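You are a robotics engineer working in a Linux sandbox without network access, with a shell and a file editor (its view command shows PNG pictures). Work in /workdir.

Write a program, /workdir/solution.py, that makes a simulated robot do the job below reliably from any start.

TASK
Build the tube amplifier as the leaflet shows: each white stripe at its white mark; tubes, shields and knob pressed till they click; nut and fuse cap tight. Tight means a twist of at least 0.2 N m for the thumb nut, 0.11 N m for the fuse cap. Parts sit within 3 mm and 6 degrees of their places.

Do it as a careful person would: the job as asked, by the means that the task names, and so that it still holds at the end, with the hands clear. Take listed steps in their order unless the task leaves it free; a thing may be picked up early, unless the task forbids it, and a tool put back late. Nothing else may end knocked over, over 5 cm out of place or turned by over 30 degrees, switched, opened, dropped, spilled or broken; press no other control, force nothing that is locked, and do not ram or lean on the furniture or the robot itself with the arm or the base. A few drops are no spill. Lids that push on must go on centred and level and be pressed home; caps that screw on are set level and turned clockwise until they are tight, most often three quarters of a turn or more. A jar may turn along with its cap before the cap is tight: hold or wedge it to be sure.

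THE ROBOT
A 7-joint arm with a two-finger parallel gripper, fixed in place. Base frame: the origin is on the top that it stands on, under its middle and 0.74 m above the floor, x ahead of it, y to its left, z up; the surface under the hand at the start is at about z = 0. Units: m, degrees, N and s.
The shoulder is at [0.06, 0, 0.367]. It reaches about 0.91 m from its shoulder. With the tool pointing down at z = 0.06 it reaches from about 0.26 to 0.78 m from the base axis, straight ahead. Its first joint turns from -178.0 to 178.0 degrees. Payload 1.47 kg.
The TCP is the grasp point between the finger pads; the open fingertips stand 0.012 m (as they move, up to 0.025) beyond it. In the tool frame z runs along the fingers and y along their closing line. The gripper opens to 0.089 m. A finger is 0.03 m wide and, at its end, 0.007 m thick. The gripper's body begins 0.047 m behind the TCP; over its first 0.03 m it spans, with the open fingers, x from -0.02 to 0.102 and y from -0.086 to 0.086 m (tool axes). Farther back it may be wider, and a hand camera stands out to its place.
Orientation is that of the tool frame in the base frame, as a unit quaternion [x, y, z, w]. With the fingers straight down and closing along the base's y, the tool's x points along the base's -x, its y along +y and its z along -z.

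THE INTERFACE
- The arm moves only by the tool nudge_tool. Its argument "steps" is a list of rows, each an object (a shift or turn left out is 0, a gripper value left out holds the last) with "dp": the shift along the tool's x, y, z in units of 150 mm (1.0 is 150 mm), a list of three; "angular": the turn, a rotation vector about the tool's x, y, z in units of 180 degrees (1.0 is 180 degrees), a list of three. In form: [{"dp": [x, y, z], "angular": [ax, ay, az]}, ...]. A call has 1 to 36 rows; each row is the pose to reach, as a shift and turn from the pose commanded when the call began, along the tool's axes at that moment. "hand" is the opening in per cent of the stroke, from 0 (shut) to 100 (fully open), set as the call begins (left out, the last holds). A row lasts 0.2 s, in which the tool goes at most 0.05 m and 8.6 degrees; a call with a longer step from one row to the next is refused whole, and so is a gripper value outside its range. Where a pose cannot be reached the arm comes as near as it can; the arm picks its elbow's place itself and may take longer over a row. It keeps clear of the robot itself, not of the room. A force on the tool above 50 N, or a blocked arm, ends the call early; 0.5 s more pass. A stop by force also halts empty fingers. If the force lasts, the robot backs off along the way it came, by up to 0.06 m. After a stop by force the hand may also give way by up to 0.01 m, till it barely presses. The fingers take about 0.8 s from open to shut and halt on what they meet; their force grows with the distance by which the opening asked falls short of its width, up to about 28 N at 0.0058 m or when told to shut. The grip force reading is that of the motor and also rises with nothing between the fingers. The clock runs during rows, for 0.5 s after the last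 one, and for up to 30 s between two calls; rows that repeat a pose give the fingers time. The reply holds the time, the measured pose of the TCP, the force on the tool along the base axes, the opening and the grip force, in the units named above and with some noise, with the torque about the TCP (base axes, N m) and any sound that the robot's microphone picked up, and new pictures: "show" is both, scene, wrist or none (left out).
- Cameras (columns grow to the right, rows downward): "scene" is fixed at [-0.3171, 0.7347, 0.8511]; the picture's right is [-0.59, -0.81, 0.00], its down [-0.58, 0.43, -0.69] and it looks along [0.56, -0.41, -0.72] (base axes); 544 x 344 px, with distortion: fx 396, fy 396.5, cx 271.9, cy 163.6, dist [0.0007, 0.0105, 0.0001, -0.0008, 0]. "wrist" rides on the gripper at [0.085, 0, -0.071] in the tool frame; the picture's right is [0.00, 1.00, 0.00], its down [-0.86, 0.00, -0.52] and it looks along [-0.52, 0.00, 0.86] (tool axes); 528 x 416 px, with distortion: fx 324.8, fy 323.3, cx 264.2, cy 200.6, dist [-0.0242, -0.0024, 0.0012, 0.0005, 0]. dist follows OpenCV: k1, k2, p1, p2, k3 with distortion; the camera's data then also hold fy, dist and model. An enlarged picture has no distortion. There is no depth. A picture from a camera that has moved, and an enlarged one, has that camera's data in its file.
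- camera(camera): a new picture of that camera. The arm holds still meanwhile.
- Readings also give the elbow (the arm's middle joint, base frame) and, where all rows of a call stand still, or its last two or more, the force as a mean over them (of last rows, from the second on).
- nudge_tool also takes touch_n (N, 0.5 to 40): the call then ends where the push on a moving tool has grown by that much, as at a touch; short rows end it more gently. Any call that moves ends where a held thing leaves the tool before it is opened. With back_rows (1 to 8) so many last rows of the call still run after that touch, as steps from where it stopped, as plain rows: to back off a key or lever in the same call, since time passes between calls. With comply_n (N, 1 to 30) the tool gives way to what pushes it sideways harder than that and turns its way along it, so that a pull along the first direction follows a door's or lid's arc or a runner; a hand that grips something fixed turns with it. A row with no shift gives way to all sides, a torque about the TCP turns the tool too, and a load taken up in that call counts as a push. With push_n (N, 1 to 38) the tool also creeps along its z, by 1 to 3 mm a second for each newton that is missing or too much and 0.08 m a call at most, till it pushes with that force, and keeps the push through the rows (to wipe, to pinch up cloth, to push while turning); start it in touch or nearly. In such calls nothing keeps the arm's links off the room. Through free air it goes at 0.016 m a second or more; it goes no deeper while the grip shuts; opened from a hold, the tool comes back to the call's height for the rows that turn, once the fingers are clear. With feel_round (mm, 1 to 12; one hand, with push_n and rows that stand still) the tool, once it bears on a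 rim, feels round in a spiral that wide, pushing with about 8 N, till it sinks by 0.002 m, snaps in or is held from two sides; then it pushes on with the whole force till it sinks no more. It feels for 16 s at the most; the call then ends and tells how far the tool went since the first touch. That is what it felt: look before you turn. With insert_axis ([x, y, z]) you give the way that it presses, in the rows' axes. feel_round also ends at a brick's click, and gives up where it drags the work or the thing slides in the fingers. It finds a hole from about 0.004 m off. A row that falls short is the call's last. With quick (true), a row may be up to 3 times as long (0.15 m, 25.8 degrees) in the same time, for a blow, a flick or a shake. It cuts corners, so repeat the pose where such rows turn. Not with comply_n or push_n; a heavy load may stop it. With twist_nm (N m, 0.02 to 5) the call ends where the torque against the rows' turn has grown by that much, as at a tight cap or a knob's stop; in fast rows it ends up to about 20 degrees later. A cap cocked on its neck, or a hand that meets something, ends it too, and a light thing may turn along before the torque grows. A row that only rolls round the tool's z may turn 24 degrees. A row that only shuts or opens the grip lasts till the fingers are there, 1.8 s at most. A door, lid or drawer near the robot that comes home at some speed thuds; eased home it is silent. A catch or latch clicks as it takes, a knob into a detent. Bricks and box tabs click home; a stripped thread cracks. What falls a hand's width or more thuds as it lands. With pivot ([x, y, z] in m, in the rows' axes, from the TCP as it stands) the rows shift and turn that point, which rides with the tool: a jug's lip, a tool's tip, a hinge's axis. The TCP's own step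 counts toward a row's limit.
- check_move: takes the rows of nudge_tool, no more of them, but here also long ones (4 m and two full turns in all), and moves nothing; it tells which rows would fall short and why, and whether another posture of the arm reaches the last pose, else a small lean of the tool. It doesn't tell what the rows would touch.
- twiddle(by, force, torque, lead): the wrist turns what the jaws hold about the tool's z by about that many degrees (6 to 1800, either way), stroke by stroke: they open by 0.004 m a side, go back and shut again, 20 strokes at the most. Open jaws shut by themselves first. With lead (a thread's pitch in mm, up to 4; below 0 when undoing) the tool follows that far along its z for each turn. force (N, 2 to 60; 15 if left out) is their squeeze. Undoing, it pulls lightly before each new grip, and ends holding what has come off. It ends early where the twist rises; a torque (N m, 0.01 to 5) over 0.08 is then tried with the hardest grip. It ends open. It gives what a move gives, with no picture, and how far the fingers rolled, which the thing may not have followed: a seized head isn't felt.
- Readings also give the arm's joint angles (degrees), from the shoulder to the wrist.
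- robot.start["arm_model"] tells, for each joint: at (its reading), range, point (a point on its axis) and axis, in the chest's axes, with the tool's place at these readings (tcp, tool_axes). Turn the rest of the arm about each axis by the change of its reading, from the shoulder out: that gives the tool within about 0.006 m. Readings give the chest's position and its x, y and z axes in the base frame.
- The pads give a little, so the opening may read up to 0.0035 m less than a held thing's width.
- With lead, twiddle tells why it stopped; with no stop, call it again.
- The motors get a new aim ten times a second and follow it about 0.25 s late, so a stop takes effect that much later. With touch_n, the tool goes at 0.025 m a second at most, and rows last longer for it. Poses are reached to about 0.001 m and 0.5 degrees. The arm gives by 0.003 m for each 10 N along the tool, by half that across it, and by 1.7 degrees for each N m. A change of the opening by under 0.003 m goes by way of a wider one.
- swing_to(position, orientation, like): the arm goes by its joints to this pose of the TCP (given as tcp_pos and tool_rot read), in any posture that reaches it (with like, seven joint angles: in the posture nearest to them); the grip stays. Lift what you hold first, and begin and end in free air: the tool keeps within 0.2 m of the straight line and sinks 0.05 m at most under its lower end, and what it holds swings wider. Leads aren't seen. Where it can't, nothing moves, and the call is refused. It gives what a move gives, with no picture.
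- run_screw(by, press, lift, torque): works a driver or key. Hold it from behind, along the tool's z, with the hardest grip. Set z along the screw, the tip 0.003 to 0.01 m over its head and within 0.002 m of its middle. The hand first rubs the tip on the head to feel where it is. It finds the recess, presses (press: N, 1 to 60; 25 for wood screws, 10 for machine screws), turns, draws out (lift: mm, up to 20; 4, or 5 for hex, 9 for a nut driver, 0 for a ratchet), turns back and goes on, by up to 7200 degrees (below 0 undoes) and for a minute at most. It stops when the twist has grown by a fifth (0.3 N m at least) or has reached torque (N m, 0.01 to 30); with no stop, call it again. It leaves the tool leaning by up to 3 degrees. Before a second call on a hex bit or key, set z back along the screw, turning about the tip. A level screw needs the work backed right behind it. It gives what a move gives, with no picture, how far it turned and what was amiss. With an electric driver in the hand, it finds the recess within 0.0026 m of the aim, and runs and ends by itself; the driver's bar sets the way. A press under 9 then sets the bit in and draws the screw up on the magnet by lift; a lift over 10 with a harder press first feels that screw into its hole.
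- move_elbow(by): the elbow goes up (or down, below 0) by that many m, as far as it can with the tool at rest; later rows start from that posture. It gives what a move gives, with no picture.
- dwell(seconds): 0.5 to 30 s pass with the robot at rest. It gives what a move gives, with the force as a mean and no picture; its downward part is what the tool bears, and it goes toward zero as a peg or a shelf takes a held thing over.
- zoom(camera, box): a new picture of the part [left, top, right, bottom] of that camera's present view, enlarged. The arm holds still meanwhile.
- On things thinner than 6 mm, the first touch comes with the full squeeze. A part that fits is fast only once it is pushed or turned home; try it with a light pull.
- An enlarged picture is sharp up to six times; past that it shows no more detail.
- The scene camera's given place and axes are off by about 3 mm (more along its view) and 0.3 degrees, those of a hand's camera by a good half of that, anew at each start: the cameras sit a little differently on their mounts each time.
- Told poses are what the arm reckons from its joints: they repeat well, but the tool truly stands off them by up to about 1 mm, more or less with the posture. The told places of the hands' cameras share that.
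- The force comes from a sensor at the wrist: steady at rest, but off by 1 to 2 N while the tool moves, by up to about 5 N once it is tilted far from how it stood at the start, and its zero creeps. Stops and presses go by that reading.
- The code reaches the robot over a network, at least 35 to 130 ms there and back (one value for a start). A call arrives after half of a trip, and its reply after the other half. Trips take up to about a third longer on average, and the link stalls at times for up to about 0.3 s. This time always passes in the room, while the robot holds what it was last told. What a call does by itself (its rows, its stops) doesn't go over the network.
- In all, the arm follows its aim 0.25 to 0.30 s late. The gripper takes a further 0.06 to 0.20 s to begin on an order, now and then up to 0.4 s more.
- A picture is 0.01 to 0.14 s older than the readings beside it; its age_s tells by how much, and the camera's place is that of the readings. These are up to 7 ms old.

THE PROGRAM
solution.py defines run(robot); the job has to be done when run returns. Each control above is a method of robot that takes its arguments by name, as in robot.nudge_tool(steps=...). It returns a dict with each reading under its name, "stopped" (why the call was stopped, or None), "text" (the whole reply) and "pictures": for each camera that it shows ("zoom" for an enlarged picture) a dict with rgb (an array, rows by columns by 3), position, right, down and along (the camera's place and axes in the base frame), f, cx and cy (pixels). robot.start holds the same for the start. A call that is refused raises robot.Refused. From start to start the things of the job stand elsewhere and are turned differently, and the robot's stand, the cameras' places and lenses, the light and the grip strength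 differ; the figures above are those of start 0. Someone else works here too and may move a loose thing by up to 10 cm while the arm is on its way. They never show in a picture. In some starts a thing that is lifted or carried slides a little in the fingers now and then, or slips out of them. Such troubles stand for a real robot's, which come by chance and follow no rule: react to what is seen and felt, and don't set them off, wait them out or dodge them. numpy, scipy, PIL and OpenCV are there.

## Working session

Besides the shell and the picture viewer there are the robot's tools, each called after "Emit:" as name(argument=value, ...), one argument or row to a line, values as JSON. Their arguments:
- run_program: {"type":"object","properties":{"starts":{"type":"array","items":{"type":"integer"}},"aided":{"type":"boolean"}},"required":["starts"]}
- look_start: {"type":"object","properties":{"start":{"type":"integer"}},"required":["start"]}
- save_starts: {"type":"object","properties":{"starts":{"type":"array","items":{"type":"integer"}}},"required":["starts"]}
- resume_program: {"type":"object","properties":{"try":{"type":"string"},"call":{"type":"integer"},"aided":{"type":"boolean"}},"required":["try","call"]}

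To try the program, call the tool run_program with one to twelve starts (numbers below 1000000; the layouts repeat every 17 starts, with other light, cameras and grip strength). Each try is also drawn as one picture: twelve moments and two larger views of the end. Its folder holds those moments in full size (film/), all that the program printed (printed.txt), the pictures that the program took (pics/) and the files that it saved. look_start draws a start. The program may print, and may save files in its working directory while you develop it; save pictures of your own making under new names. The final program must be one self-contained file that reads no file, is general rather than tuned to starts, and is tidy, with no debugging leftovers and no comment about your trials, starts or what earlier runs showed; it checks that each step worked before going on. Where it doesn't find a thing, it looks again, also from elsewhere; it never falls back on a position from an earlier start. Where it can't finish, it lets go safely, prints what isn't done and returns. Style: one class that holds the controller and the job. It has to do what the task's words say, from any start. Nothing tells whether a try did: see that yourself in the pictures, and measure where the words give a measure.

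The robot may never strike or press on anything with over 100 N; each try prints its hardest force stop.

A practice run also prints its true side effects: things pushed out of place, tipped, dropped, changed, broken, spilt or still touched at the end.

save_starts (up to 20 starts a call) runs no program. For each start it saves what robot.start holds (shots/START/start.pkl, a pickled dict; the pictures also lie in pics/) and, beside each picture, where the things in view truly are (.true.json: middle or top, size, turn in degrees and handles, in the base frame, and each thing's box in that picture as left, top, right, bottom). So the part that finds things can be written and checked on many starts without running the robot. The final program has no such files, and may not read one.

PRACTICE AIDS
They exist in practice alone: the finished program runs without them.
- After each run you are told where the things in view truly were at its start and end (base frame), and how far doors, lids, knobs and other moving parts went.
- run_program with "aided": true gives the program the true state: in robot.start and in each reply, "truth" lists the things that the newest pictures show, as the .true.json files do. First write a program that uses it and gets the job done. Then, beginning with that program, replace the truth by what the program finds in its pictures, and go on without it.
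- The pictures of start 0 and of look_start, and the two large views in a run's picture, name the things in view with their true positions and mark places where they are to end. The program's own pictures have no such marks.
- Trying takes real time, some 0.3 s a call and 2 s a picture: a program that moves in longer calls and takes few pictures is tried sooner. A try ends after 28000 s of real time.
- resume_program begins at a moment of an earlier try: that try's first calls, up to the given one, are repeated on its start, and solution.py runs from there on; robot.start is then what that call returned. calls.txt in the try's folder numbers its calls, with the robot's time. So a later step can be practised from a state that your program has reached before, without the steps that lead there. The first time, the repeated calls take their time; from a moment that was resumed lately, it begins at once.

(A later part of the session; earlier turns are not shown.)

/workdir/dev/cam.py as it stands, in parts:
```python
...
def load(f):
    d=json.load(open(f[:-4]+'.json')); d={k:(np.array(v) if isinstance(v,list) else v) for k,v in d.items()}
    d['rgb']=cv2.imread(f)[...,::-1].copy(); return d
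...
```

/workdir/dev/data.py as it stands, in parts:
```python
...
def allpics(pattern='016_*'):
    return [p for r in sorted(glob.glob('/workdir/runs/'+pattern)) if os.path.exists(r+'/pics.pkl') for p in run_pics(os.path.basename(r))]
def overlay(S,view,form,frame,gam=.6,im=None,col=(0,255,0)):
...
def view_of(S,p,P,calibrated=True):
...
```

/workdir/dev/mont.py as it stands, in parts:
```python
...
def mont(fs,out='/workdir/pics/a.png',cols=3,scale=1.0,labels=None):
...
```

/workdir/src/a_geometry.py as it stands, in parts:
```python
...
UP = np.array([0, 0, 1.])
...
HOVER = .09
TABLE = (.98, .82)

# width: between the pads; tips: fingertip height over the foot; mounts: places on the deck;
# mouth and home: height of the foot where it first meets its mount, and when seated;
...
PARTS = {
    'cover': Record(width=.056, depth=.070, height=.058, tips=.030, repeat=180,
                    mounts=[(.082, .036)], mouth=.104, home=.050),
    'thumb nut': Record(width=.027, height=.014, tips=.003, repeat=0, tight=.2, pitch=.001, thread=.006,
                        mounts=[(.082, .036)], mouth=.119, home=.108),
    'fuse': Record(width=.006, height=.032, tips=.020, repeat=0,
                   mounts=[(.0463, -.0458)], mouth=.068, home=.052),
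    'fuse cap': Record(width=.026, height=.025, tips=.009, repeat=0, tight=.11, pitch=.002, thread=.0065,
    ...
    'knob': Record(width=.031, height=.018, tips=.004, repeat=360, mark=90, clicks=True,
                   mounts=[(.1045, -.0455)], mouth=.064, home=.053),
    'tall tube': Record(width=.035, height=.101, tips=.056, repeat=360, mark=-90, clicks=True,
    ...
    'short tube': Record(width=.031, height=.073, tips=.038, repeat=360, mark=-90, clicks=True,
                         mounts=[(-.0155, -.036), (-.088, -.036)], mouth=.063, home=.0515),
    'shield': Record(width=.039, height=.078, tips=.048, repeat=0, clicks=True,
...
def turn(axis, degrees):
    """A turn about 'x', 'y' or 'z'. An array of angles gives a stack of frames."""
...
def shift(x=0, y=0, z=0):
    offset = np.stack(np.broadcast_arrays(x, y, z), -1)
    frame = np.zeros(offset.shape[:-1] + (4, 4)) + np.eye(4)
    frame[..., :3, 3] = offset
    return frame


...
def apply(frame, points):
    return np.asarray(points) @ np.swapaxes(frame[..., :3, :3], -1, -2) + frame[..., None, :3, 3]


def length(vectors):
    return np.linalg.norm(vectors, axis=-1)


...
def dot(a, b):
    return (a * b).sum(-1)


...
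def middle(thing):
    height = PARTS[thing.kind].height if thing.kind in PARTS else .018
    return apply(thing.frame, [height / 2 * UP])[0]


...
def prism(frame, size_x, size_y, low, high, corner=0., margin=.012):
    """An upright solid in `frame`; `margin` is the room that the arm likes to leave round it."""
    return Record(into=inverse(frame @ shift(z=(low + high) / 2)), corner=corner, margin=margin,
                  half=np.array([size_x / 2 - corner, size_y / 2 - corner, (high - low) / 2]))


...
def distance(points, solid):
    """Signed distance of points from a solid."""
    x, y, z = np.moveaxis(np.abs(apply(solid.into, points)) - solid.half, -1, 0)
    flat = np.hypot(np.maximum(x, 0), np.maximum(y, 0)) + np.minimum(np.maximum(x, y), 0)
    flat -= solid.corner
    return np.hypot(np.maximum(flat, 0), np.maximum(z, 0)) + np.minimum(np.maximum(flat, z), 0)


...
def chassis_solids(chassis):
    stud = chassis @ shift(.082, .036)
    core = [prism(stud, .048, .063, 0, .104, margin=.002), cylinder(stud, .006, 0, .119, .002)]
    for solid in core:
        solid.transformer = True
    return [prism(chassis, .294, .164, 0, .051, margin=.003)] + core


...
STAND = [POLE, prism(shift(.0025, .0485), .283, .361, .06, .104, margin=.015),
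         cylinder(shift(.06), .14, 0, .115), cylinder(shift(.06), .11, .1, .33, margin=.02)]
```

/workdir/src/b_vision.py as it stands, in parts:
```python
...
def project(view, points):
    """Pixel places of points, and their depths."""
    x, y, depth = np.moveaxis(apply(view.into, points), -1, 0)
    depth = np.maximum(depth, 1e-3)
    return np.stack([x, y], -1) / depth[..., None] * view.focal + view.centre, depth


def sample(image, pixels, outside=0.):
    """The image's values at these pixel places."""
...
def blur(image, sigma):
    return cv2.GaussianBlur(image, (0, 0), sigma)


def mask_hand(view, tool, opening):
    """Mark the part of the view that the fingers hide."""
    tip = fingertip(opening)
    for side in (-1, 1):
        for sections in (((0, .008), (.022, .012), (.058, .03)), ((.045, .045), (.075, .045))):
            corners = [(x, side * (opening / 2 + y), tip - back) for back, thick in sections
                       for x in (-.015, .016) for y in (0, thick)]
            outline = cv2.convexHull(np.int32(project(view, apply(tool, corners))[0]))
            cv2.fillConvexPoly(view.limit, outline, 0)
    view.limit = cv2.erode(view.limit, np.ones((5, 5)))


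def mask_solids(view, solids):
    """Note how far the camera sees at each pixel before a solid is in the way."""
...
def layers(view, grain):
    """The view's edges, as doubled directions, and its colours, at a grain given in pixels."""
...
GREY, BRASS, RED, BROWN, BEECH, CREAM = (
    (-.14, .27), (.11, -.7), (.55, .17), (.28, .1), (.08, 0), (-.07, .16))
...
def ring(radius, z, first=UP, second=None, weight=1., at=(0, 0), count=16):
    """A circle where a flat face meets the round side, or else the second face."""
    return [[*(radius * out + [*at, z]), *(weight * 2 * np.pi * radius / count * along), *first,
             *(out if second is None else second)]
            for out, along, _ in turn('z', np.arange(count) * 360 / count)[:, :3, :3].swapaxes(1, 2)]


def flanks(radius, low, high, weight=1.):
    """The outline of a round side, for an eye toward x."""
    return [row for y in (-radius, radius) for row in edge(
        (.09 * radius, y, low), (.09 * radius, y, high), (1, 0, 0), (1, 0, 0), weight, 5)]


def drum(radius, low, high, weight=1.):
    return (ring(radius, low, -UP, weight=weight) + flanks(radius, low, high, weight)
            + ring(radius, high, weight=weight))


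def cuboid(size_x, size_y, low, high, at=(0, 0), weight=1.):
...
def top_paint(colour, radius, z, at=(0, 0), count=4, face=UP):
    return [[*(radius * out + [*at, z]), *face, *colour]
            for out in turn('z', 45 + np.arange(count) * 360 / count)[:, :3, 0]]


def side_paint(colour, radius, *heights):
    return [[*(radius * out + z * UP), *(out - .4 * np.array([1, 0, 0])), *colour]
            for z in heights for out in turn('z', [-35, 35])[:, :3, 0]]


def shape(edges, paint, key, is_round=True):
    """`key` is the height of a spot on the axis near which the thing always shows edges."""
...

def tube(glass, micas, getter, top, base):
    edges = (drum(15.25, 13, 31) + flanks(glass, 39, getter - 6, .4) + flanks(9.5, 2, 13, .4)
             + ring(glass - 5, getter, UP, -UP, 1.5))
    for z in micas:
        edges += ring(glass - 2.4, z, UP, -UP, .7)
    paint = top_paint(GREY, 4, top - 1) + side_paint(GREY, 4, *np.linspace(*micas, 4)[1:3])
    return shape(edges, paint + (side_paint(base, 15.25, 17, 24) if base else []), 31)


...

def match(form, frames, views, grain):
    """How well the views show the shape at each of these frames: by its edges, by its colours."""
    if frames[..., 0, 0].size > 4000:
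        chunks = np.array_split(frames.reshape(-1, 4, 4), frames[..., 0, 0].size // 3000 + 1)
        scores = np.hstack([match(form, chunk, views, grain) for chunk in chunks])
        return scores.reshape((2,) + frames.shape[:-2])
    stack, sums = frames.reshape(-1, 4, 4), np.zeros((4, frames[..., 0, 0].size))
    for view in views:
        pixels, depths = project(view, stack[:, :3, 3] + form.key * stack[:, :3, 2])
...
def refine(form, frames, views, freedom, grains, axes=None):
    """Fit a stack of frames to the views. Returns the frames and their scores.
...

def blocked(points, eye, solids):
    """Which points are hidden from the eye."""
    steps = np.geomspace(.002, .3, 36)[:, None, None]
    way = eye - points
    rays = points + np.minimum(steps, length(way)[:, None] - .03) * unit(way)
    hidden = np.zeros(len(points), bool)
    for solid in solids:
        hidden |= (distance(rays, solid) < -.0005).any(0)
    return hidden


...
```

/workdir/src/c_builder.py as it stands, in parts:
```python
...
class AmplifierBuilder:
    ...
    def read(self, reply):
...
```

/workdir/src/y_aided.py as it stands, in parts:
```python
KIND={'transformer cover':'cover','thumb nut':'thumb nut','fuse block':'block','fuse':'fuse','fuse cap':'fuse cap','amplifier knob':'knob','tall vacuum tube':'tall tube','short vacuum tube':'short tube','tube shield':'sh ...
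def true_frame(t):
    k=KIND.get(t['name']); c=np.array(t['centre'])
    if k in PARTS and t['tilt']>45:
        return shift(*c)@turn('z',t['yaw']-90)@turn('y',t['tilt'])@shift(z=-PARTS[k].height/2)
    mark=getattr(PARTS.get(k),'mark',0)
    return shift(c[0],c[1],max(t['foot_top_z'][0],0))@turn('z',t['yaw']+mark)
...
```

View /workdir/pics/a.png

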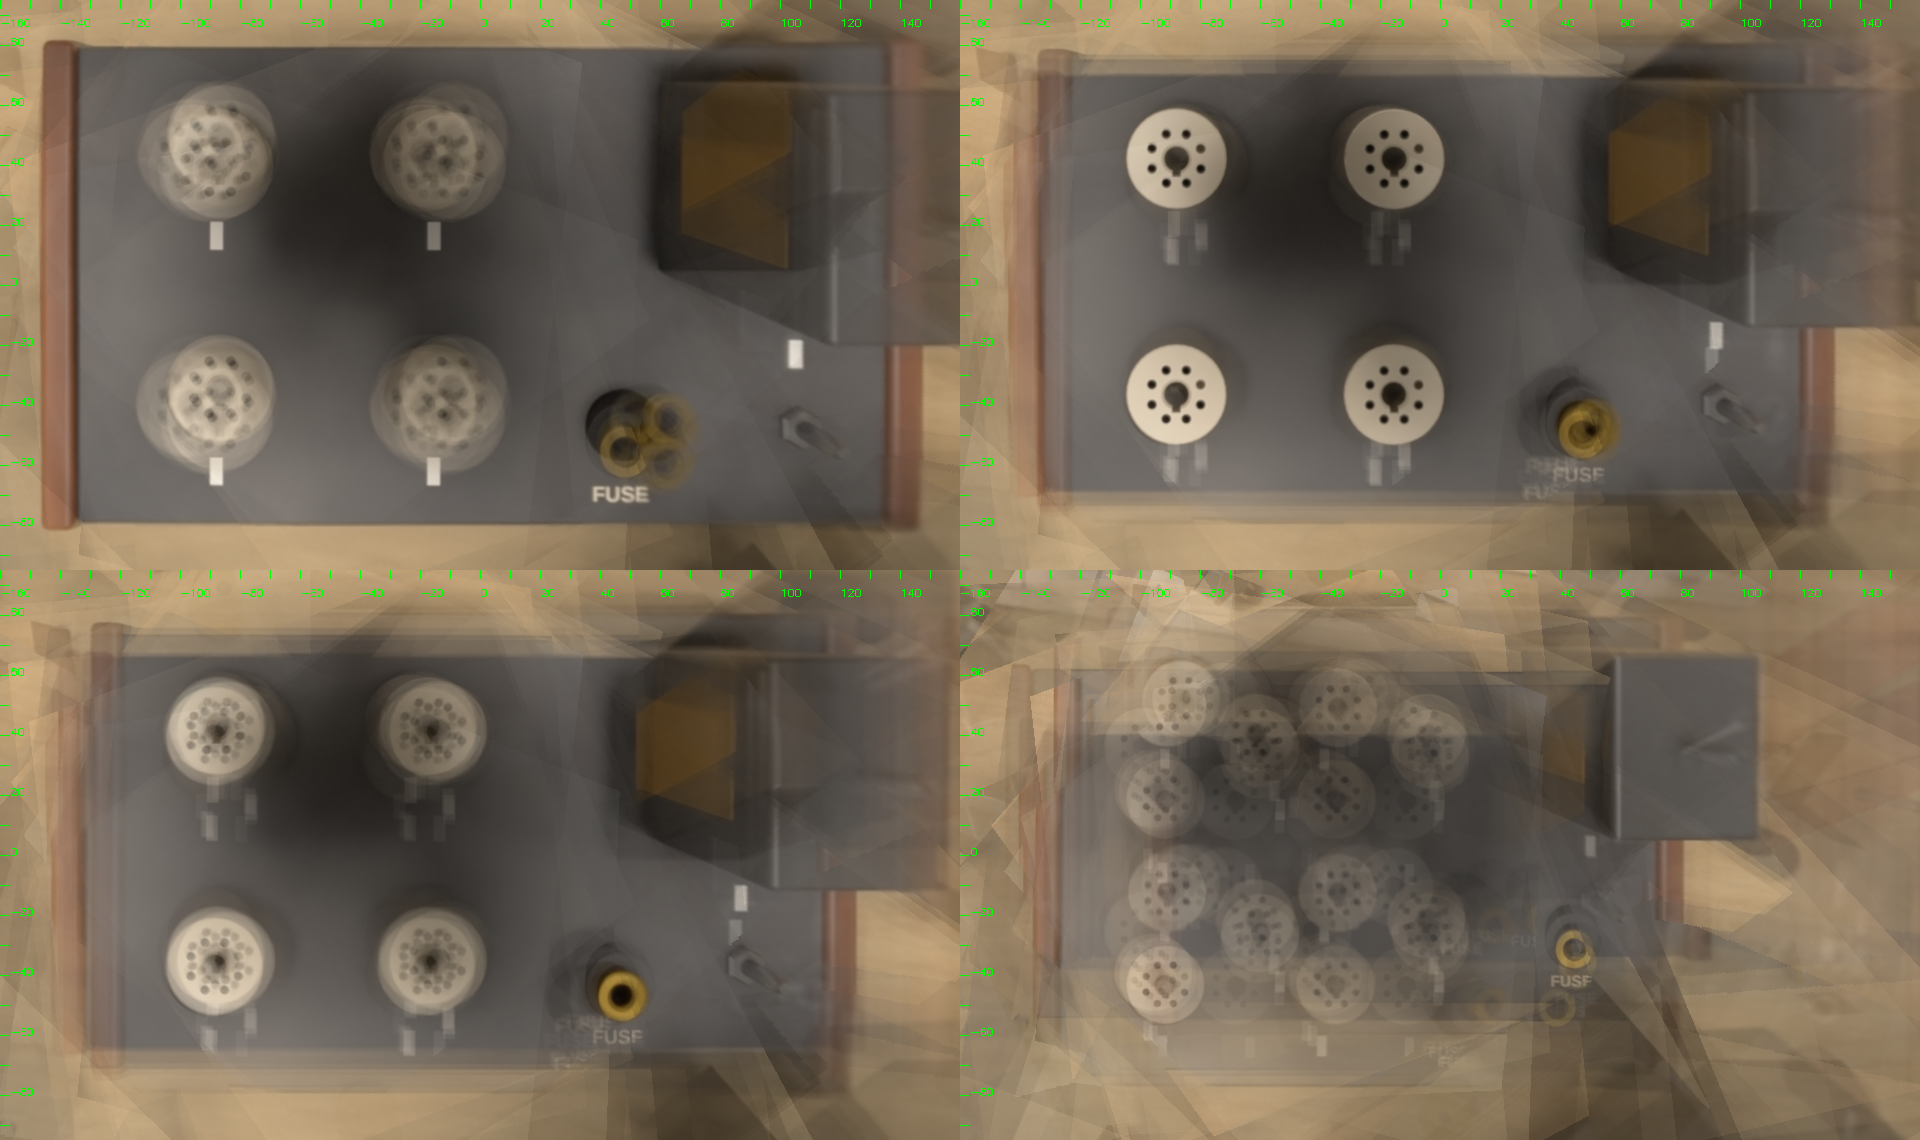

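```bash
cd /workdir; python3 - <<'E'
s=open('src/a_geometry.py').read()
s=s.replace("(.082, .036)","STUD").replace("shiftSTUD","shift(*STUD)").replace("(.0463, -.0458)","(.0468, -.0465)").replace("(.1045, -.0455)","(.1053, -.0465)").replace(", .042)",", .0423)").replace(", -.036)",", -.0363)")
s=s.replace("TABLE = (.98, .82)\n","TABLE = (.98, .82)\nSTUD = (.0824, .0358)\n")
open('src/a_geometry.py','w').write(s)
s=open('src/c_builder.py').read()
s=s.replace("shift(.082, .036)","shift(*STUD)")
open('src/c_builder.py','w').write(s)
s=open('src/b_vision.py').read()
a=s.index("def tube("); b=s.index("def match(")
s=s[:a]+'''def tube(glass, micas, getter, base):
    edges = (drum(15.4, 13.3, 30.5) + flanks(glass, 39, getter[1] - 6, .4)
             + flanks(9.5, 2, 13, .3) + ring(*getter, UP, -UP, 1.5))
    for z in micas:
        edges += ring(glass - 2.5, z, UP, -UP, .7)
    paint = top_paint(GREY, 4, getter[1] + 3) + side_paint(GREY, 4, *np.linspace(*micas, 4)[1:3])
    return shape(edges, paint + (side_paint(base, 15.4, 17, 24) if base else []), 31)


def chassis_shape(taken=()):
    """The chassis without the mounts that are taken."""
    def is_free(at):
        return all(length(np.array(at) - 1000 * np.array(mount)) > 5 for mount in taken)

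    edges, paint = cuboid(269, 158.4, 49.9, 50, (.5, 0), .4), []
    for x, y in 1000 * np.array(PARTS['tall tube'].mounts + PARTS['short tube'].mounts):
        edges += cuboid(4.3, 9.3, 49.9, 50, (x, y - 25.9))[::2]
        if is_free((x, y)):
            edges += ring(16.7, 63, UP, UP, 2, (x, y))
            paint += top_paint(CREAM, 13, 63, (x, y))
    if is_free((46.8, -46.5)):
        edges += ring(8, 68.6, UP, UP, 2, (46.8, -46.5))
    size = (47, 61, 50, 104) if is_free((82.4, 35.8)) else (55, 69, 50, 108)
    edges += cuboid(*size, (82.4, 35.8), .3) + cuboid(4.3, 9.3, 49.9, 50, (105.2, -23))
    return shape(edges, paint + top_paint(GREY, 15, 50, (-52, 3)), 63, False)


HOLES = [(x, y) for x in (-35, 35) for y in (-35, 35)]
SHAPES = {
    'cover': shape(cuboid(55, 69, 0, 57.6) + ring(3.6, 58, UP, UP, 2),
                   top_paint(RED, 24, 58, count=8), 58, False),
    'thumb nut': shape(drum(13.6, 3.3, 13.8) + ring(3.4, 13.8, UP, UP, count=8),
                       top_paint(BRASS, 8, 14) + top_paint(BRASS, 8, 0, face=-UP), 14),
    'fuse': shape(drum(3.1, 25.7, 31.4) + flanks(3, 14, 25) + ring(2.5, 32, UP, UP),
                  top_paint(GREY, 0, 32, count=1), 30),
    'fuse cap': shape(drum(12.7, 0, 23.7) + ring(11.5, 25, UP, UP, .5), top_paint(GREY, 7, 25), 25),
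    'knob': shape(drum(15.4, 0, 16.7) + ring(14.2, 18, UP, UP, .5),
                  top_paint(BROWN, 9, 18) + side_paint(BROWN, 15, 8), 18),
    'tall tube': tube(17.7, (41.8, 85.2), (12.9, 96.8), BROWN),
    'short tube': tube(14.2, (41.3, 57), (9.9, 70), None),
    'shield': shape(ring(19.9, 77.6) + ring(17, 78, UP, UP) + flanks(19.8, 0, 78, .5)
                    + ring(19.9, 0, -UP, weight=.5), top_paint(GREY, 18.4, 78, count=8), 78),
    'block': shape(cuboid(44, 44, 0, 14), top_paint(BEECH, 20, 14, count=8), 14, False),
    'holder': shape(cuboid(124, 124, 0, 18) + [row for hole in HOLES
                                               for row in ring(9.8, 18, UP, UP, 1.5, hole, 8)],
                    top_paint(BEECH, 22, 18, count=8) + top_paint(BEECH, 72, 18), 18, False),
    'chassis': chassis_shape(),
}


'''+s[b:]
b=s.index("def blocked")
s=s[:b]+'''def resting_frames(kind, lying):
    """The ways in which a thing rests on a flat place, with its key spot over the origin."""
    form = SHAPES[kind]
    if not lying:
        return turn('z', np.arange(0, 1 if form.is_round else 180 if kind == 'cover' else 90, 9.))
    slope = 93 if kind == 'short tube' else 90
    return (shift(z=PARTS[kind].width / 2) @ turn('z', np.arange(0, 360, 10.)) @ turn('y', slope)
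            @ shift(z=-form.key))


def detect(kind, lying, places, views, count):
    """The likeliest things of a kind that rest on these places."""
    form, rests = SHAPES[kind], resting_frames(kind, lying)
    if len(places) * len(rests) > 30000:
        keys, busy, seen = places + apply(rests[0], [form.key * UP]), 0, .2
        for view in views:
            pixels, depths = project(view, keys)
            edges = layers(view, .001 * view.focal[0] / np.median(depths))[0]
            energy = blur(length(edges[..., :2]), .011 * view.focal[0] / np.median(depths))
            visible = depths < sample(view.limit, pixels)
            busy, seen = busy + visible * sample(energy, pixels), seen + visible
        places = places[np.argsort(-busy / seen)[:max(len(places) // 8, 30000 // len(rests))]]
    frames = shift(*places.T)[:, None] @ rests
    edges, colours = match(form, frames, views, .0025)
    scores, chosen = edges + .12 * colours, []
    while len(chosen) < count and scores.max() > 0:
        place, rest = np.unravel_index(scores.argmax(), scores.shape)
        chosen.append(frames[place, rest])
        alike = dot(rests[:, :3, 2], rests[rest, :3, 2]) > .8
        scores[np.ix_(length(places - places[place]) < .012, alike)] = 0
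    if not chosen:
        return []
    frames, scores = refine(form, np.array(chosen), views,
                            [.002, .002, 0, 0, 0, 4 * (len(rests) > 1)], (.002, .001))
    return [Record(kind=kind, frame=frame, scores=score) for frame, score in zip(frames, scores.T)]


'''+s[b:]
s=s.replace("corners = [(x, side * (opening / 2 + y), tip - back) for back, thick in sections\n                       for x in (-.015, .016) for y in (0, thick)]","corners = [(x, side * (opening / 2 + y), tip - back) for back, thick in sections\n                       for x in (-.015, .016) for y in (-.001, thick)]")
s=s.replace("(((0, .008), (.022, .012), (.058, .03)), ((.045, .045), (.075, .045)))","(((0, .007), (.022, .012), (.058, .028)), ((.055, .04), (.075, .045)))")
open('src/b_vision.py','w').write(s)
E
dev/mk.sh y_aided.py; python3 dev/v4.py | grep cam; cat > dev/v7.py <<'E'
import sys; sys.path[:0]=['/workdir','/workdir/dev']
from data import *; import mont; from solution import *; import solution as S, time, collections
np.set_printoptions(precision=2,suppress=True,linewidth=200)
P=allpics(sys.argv[1]); cal=pickle.load(open('dev/cal.pkl','rb'))
for run in sorted({p['run'] for p in P}):
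    Q=[p for p in P if p['run']==run and 'survey' in p['who'] and p['camera']=='wrist']
    st=pickle.loads([p for p in P if p['run']==run and 'calib' in p['who']][0]['state'])
    T={(t['name'],tuple(t['centre'])):t for p in Q for t in p['truth']}.values()
    V=[view_of(S,p,P) for p in Q]; C=cal[run][1]
    card=st['leaflet']@shift(y=-.094)@turn('x',-28)
    sol=STAND+chassis_solids(C)+[prism(card@shift(y=.002),.42,.004,0,.3),prism(st['leaflet'],.42,.19,-.1,-.003)]
    for v in V: mask_solids(v,sol)
    g=np.array([[x,y,0] for x in np.arange(-.48,.481,.004) for y in np.arange(-.4,.401,.004)]); pl=apply(st['table'],g)
    pl=pl[distance(pl+.02*UP,chassis_solids(C)[0])>.008]
    print(run)
    for k,ly in [('holder',0),('block',0),('cover',0),('thumb nut',0),('fuse cap',0),('knob',0),('shield',0),('short tube',0),('tall tube',0),('tall tube',1),('short tube',1)]:
        t0=time.time(); c=detect(k,ly,pl if k!='holder' else pl[::3],V,10); c.sort(key=lambda r:-r.scores[0]-.3*r.scores[1])
        tr=[t for t in T if KIND.get(t['name'])==k and (t['tilt']>45)==ly]; txt=''; nf=0
        for r in c:
            m=middle(r); near=min(T,key=lambda t:length((t['centre']-m)[:2])); d=length((near['centre']-m)[:2])*1000
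            good=near in tr and d<8
            if good: txt+=' OK(%.2f %.2f d%.0f)'%(*r.scores,d); tr.remove(near)
            elif nf<3: nf+=1; txt+=' x(%.2f %.2f %s)'%(*r.scores,KIND.get(near['name'],'')[:5] if d<40 else '')
        print('  %-10s %d %.1fs'%(k,ly,time.time()-t0),txt,'MISSED'*len(tr))
E
python3 dev/v7.py '016_start[34][279]'
```

```text
1355 /workdir/solution.py
   cam [ 2.46 -0.52  0.81] chassis err [1.11 1.06] res [-0.13 -0.08 -0.16  0.    0.14 -0.01  0.13 -0.06  0.17]
   cam [-0.88  0.92 -1.47] chassis err [0.42 2.01] res [-0.01  0.1  -0.11  0.06 -0.08 -0.05 -0.06 -0.02  0.17]
   cam [ 1.57 -1.31 -0.6 ] chassis err [ 0.25 -0.03] res [ 0.04  0.01 -0.15  0.01 -0.06  0.19 -0.05  0.05 -0.04]
   cam [ 0.08 -2.1   2.42] chassis err [0.4  1.59] res [-0.04  0.13 -0.28  0.15 -0.06  0.13 -0.11 -0.07  0.14]
   cam [-1.2  -0.31  0.77] chassis err [-1.95 -1.48] res [ 0.   -0.03  0.07 -0.01  0.02 -0.01  0.01  0.   -0.06]
   cam [-1.39 -1.41 -1.31] chassis err [-0.85  2.65] res [-0.   -0.   -0.04  0.06 -0.01  0.31 -0.06  0.01 -0.28]
016_start32
  holder     0 0.7s  OK(0.97 0.49 d2) x(0.38 0.56 holde) x(0.36 0.56 holde) x(0.31 0.60 holde) 
  block      0 0.4s  x(0.53 0.39 ) x(0.43 0.29 cover) x(0.42 0.32 ) MISSED
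  cover      0 0.8s  OK(0.95 0.93 d2) x(0.95 0.93 cover) x(0.94 0.93 cover) x(0.78 0.93 cover) 
  thumb nut  0 0.2s  OK(0.95 0.79 d2) x(0.56 0.00 ) x(0.67 -0.41 fuse ) x(0.60 -0.22 knob) 
  fuse cap   0 0.3s  OK(1.01 0.91 d2) x(0.47 0.89 short) x(0.43 0.90 short) x(0.48 0.72 ) 
  knob       0 0.2s  OK(0.85 0.66 d2) x(0.52 0.05 tall ) x(0.53 0.00 ) x(0.66 -0.43 fuse ) 
  shield     0 0.3s  OK(0.81 0.91 d2) x(0.81 0.91 shiel) OK(0.78 0.87 d3) x(0.39 0.65 ) x(0.35 0.65 ) 
  short tube 0 0.3s  OK(0.54 0.91 d2) OK(0.46 0.83 d2) x(0.36 0.42 knob) x(0.25 0.76 ) x(0.24 0.59 shiel) 
  tall tube  0 0.3s  x(0.32 0.36 knob) x(0.29 0.45 ) x(0.27 0.45 ) 
  tall tube  1 2.2s  OK(0.39 0.61 d2) x(0.45 0.31 ) x(0.40 0.10 ) x(0.40 0.09 ) MISSED
  short tube 1 2.0s  x(0.51 0.41 ) x(0.33 0.68 tall ) x(0.36 0.37 ) 
016_start37
  holder     0 0.7s  x(0.48 0.11 ) x(0.46 0.10 ) x(0.39 0.31 ) MISSED
  block      0 0.4s  x(0.72 0.52 fuse) x(0.53 0.74 ) x(0.41 0.80 ) MISSED
  cover      0 0.8s  OK(1.07 0.84 d3) x(1.07 0.84 cover) x(1.05 0.84 cover) x(1.03 0.84 cover) 
  thumb nut  0 0.2s  OK(1.07 0.30 d2) x(0.54 0.00 ) x(0.61 -0.40 fuse ) x(0.43 -0.06 shiel) 
  fuse cap   0 0.3s  OK(0.92 0.91 d3) x(0.44 0.85 short) x(0.44 0.83 ) x(0.43 0.68 shiel) 
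  knob       0 0.3s  OK(0.71 0.57 d3) x(0.60 -0.09 shiel) x(0.59 -0.09 shiel) x(0.66 -0.48 fuse ) 
  shield     0 0.3s  OK(0.82 0.92 d3) OK(0.81 0.83 d2) x(0.29 0.74 ) x(0.34 0.48 short) x(0.25 0.76 ) 
  short tube 0 0.3s  OK(0.52 0.91 d2) OK(0.51 0.90 d3) x(0.30 0.83 tall ) x(0.28 0.83 tall ) x(0.32 0.40 shiel) 
  tall tube  0 0.4s  OK(0.41 0.60 d1) x(0.34 0.29 shiel) x(0.26 0.54 tall ) x(0.28 0.44 short) 
  tall tube  1 2.2s  OK(0.46 0.66 d3) x(0.54 0.11 ) x(0.39 0.29 ) x(0.33 0.46 ) 
  short tube 1 1.9s  x(0.37 0.63 shiel) x(0.30 0.71 tall ) x(0.28 0.71 tall ) 
016_start39
  holder     0 0.7s  OK(0.87 0.47 d2) x(0.18 0.30 ) x(0.19 0.26 ) x(0.20 0.17 ) 
  block      0 0.4s  x(0.83 0.67 fuse) x(0.83 0.67 fuse) x(0.45 0.21 cover) MISSED
  cover      0 0.7s  OK(0.97 0.90 d1) x(0.96 0.90 cover) x(0.84 0.90 cover) x(0.61 0.90 cover) 
  thumb nut  0 0.3s  OK(0.90 0.91 d2) x(0.69 -0.37 fuse ) x(0.52 -0.13 ) x(0.48 -0.03 tall ) 
  fuse cap   0 0.3s  OK(0.95 0.91 d1) x(0.56 0.90 short) x(0.56 0.61 shiel) x(0.56 0.61 shiel) 
  knob       0 0.2s  OK(0.84 0.47 d2) x(0.69 -0.02 shiel) x(0.52 0.04 short) x(0.60 -0.27 ) 
  shield     0 0.3s  OK(0.73 0.83 d1) OK(0.63 0.71 d1) x(0.40 0.76 ) x(0.25 0.78 ) x(0.23 0.83 ) 
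  short tube 0 0.4s  OK(0.48 0.87 d2) x(0.48 0.87 short) OK(0.46 0.88 d3) x(0.36 0.60 shiel) x(0.39 0.30 shiel) 
  tall tube  0 0.4s  x(0.37 0.43 shiel) x(0.38 0.12 shiel) x(0.26 0.43 ) 
  tall tube  1 2.2s  OK(0.45 0.71 d2) OK(0.42 0.58 d4) x(0.34 0.75 ) x(0.37 0.19 shiel) x(0.39 -0.15 ) 
  short tube 1 2.1s  x(0.44 0.54 ) x(0.39 0.63 ) x(0.51 0.00 ) 
016_start47
  holder     0 0.6s  x(0.48 0.10 ) x(0.42 0.19 ) x(0.27 0.47 ) MISSED
  block      0 0.4s  x(0.54 0.67 ) x(0.46 0.87 ) x(0.59 -0.03 ) MISSED
  cover      0 0.8s  OK(0.81 0.91 d3) x(0.80 0.91 cover) x(0.45 0.88 cover) x(0.40 0.83 cover) 
  thumb nut  0 0.3s  OK(0.79 0.71 d3) x(0.70 -0.38 fuse ) x(0.49 -0.26 knob) x(0.44 -0.11 shiel) 
  fuse cap   0 0.2s  OK(1.06 0.93 d2) x(0.52 0.83 short) x(0.51 0.83 ) x(0.48 0.67 ) 
  knob       0 0.3s  OK(0.88 0.47 d2) x(0.40 0.47 tall ) x(0.61 -0.38 fuse ) x(0.52 -0.13 shiel) 
  shield     0 0.3s  OK(0.82 0.83 d2) OK(0.69 0.76 d1) x(0.32 0.71 ) x(0.37 0.50 ) x(0.25 0.83 ) 
  short tube 0 0.4s  OK(0.52 0.92 d2) x(0.33 0.83 short) x(0.24 0.83 ) x(0.42 0.19 shiel) 
  tall tube  0 0.4s  x(0.34 0.33 shiel) x(0.34 0.34 shiel) x(0.26 0.52 ) 
  tall tube  1 2.3s  OK(0.47 0.73 d1) OK(0.48 0.70 d1) x(0.42 0.39 tall ) x(0.35 0.47 ) x(0.29 0.64 ) 
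  short tube 1 2.0s  x(0.40 0.83 tall ) x(0.40 0.83 tall ) x(0.39 0.83 tall ) MISSED
```

```bash
cd /workdir; python3 - <<'E'
s=open('dev/v7.py').read()
s=s.replace("P=allpics(sys.argv[1])","crops=[];labs=[]\ndef crop(V,k,F,lab):\n    key=apply(F,[SHAPES[k].key*UP]); vs=[v for v in V if sample(v.limit,project(v,key)[0])[0]>project(v,key)[1][0]]\n    for v in vs[:1] or V[:1]:\n        u=project(v,key)[0][0]; w=Record(**vars(v)); z=2.2; w.rgb=cv2.warpAffine(v.rgb,np.array([[z,0,130-z*u[0]],[0,z,130-z*u[1]]]),(260,260)); w.limit=cv2.warpAffine(v.limit,np.array([[z,0,130-z*u[0]],[0,z,130-z*u[1]]]),(260,260)); w.focal=v.focal*z; w.centre=(v.centre-u)*z+130\n        crops.append(overlay(S,w,SHAPES[k],F)); labs.append(lab+' v%d'%len(vs))\nP=allpics(sys.argv[1])")
s=s.replace("elif nf<3: nf+=1;","elif nf<3:\n                nf+=1\n                if ly and nf<3 or k=='block' and nf<2: crop(V,k,r.frame,'x %s %.2f %.2f'%(k,*r.scores))\n               ")
s=s.replace("        print('  %-10s","        for t in tr: crop(V,k,true_frame(t),'MISS %s %s'%(k,match(SHAPES[k],true_frame(t)[None],V,.002)[:,0]))\n        print('  %-10s")
s=s.replace("near=min(T,key=lambda t:length((t['centre']-m)[:2]))","near=min([t for t in T if t['name']!='fuse'],key=lambda t:length((t['centre']-m)[:2]))")
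s+="mont.mont(crops,cols=7,labels=labs)\n"
open('dev/v7.py','w').write(s)
E
python3 dev/v7.py '016_start[34][279]' >/dev/null
```

```text
(no output)
```

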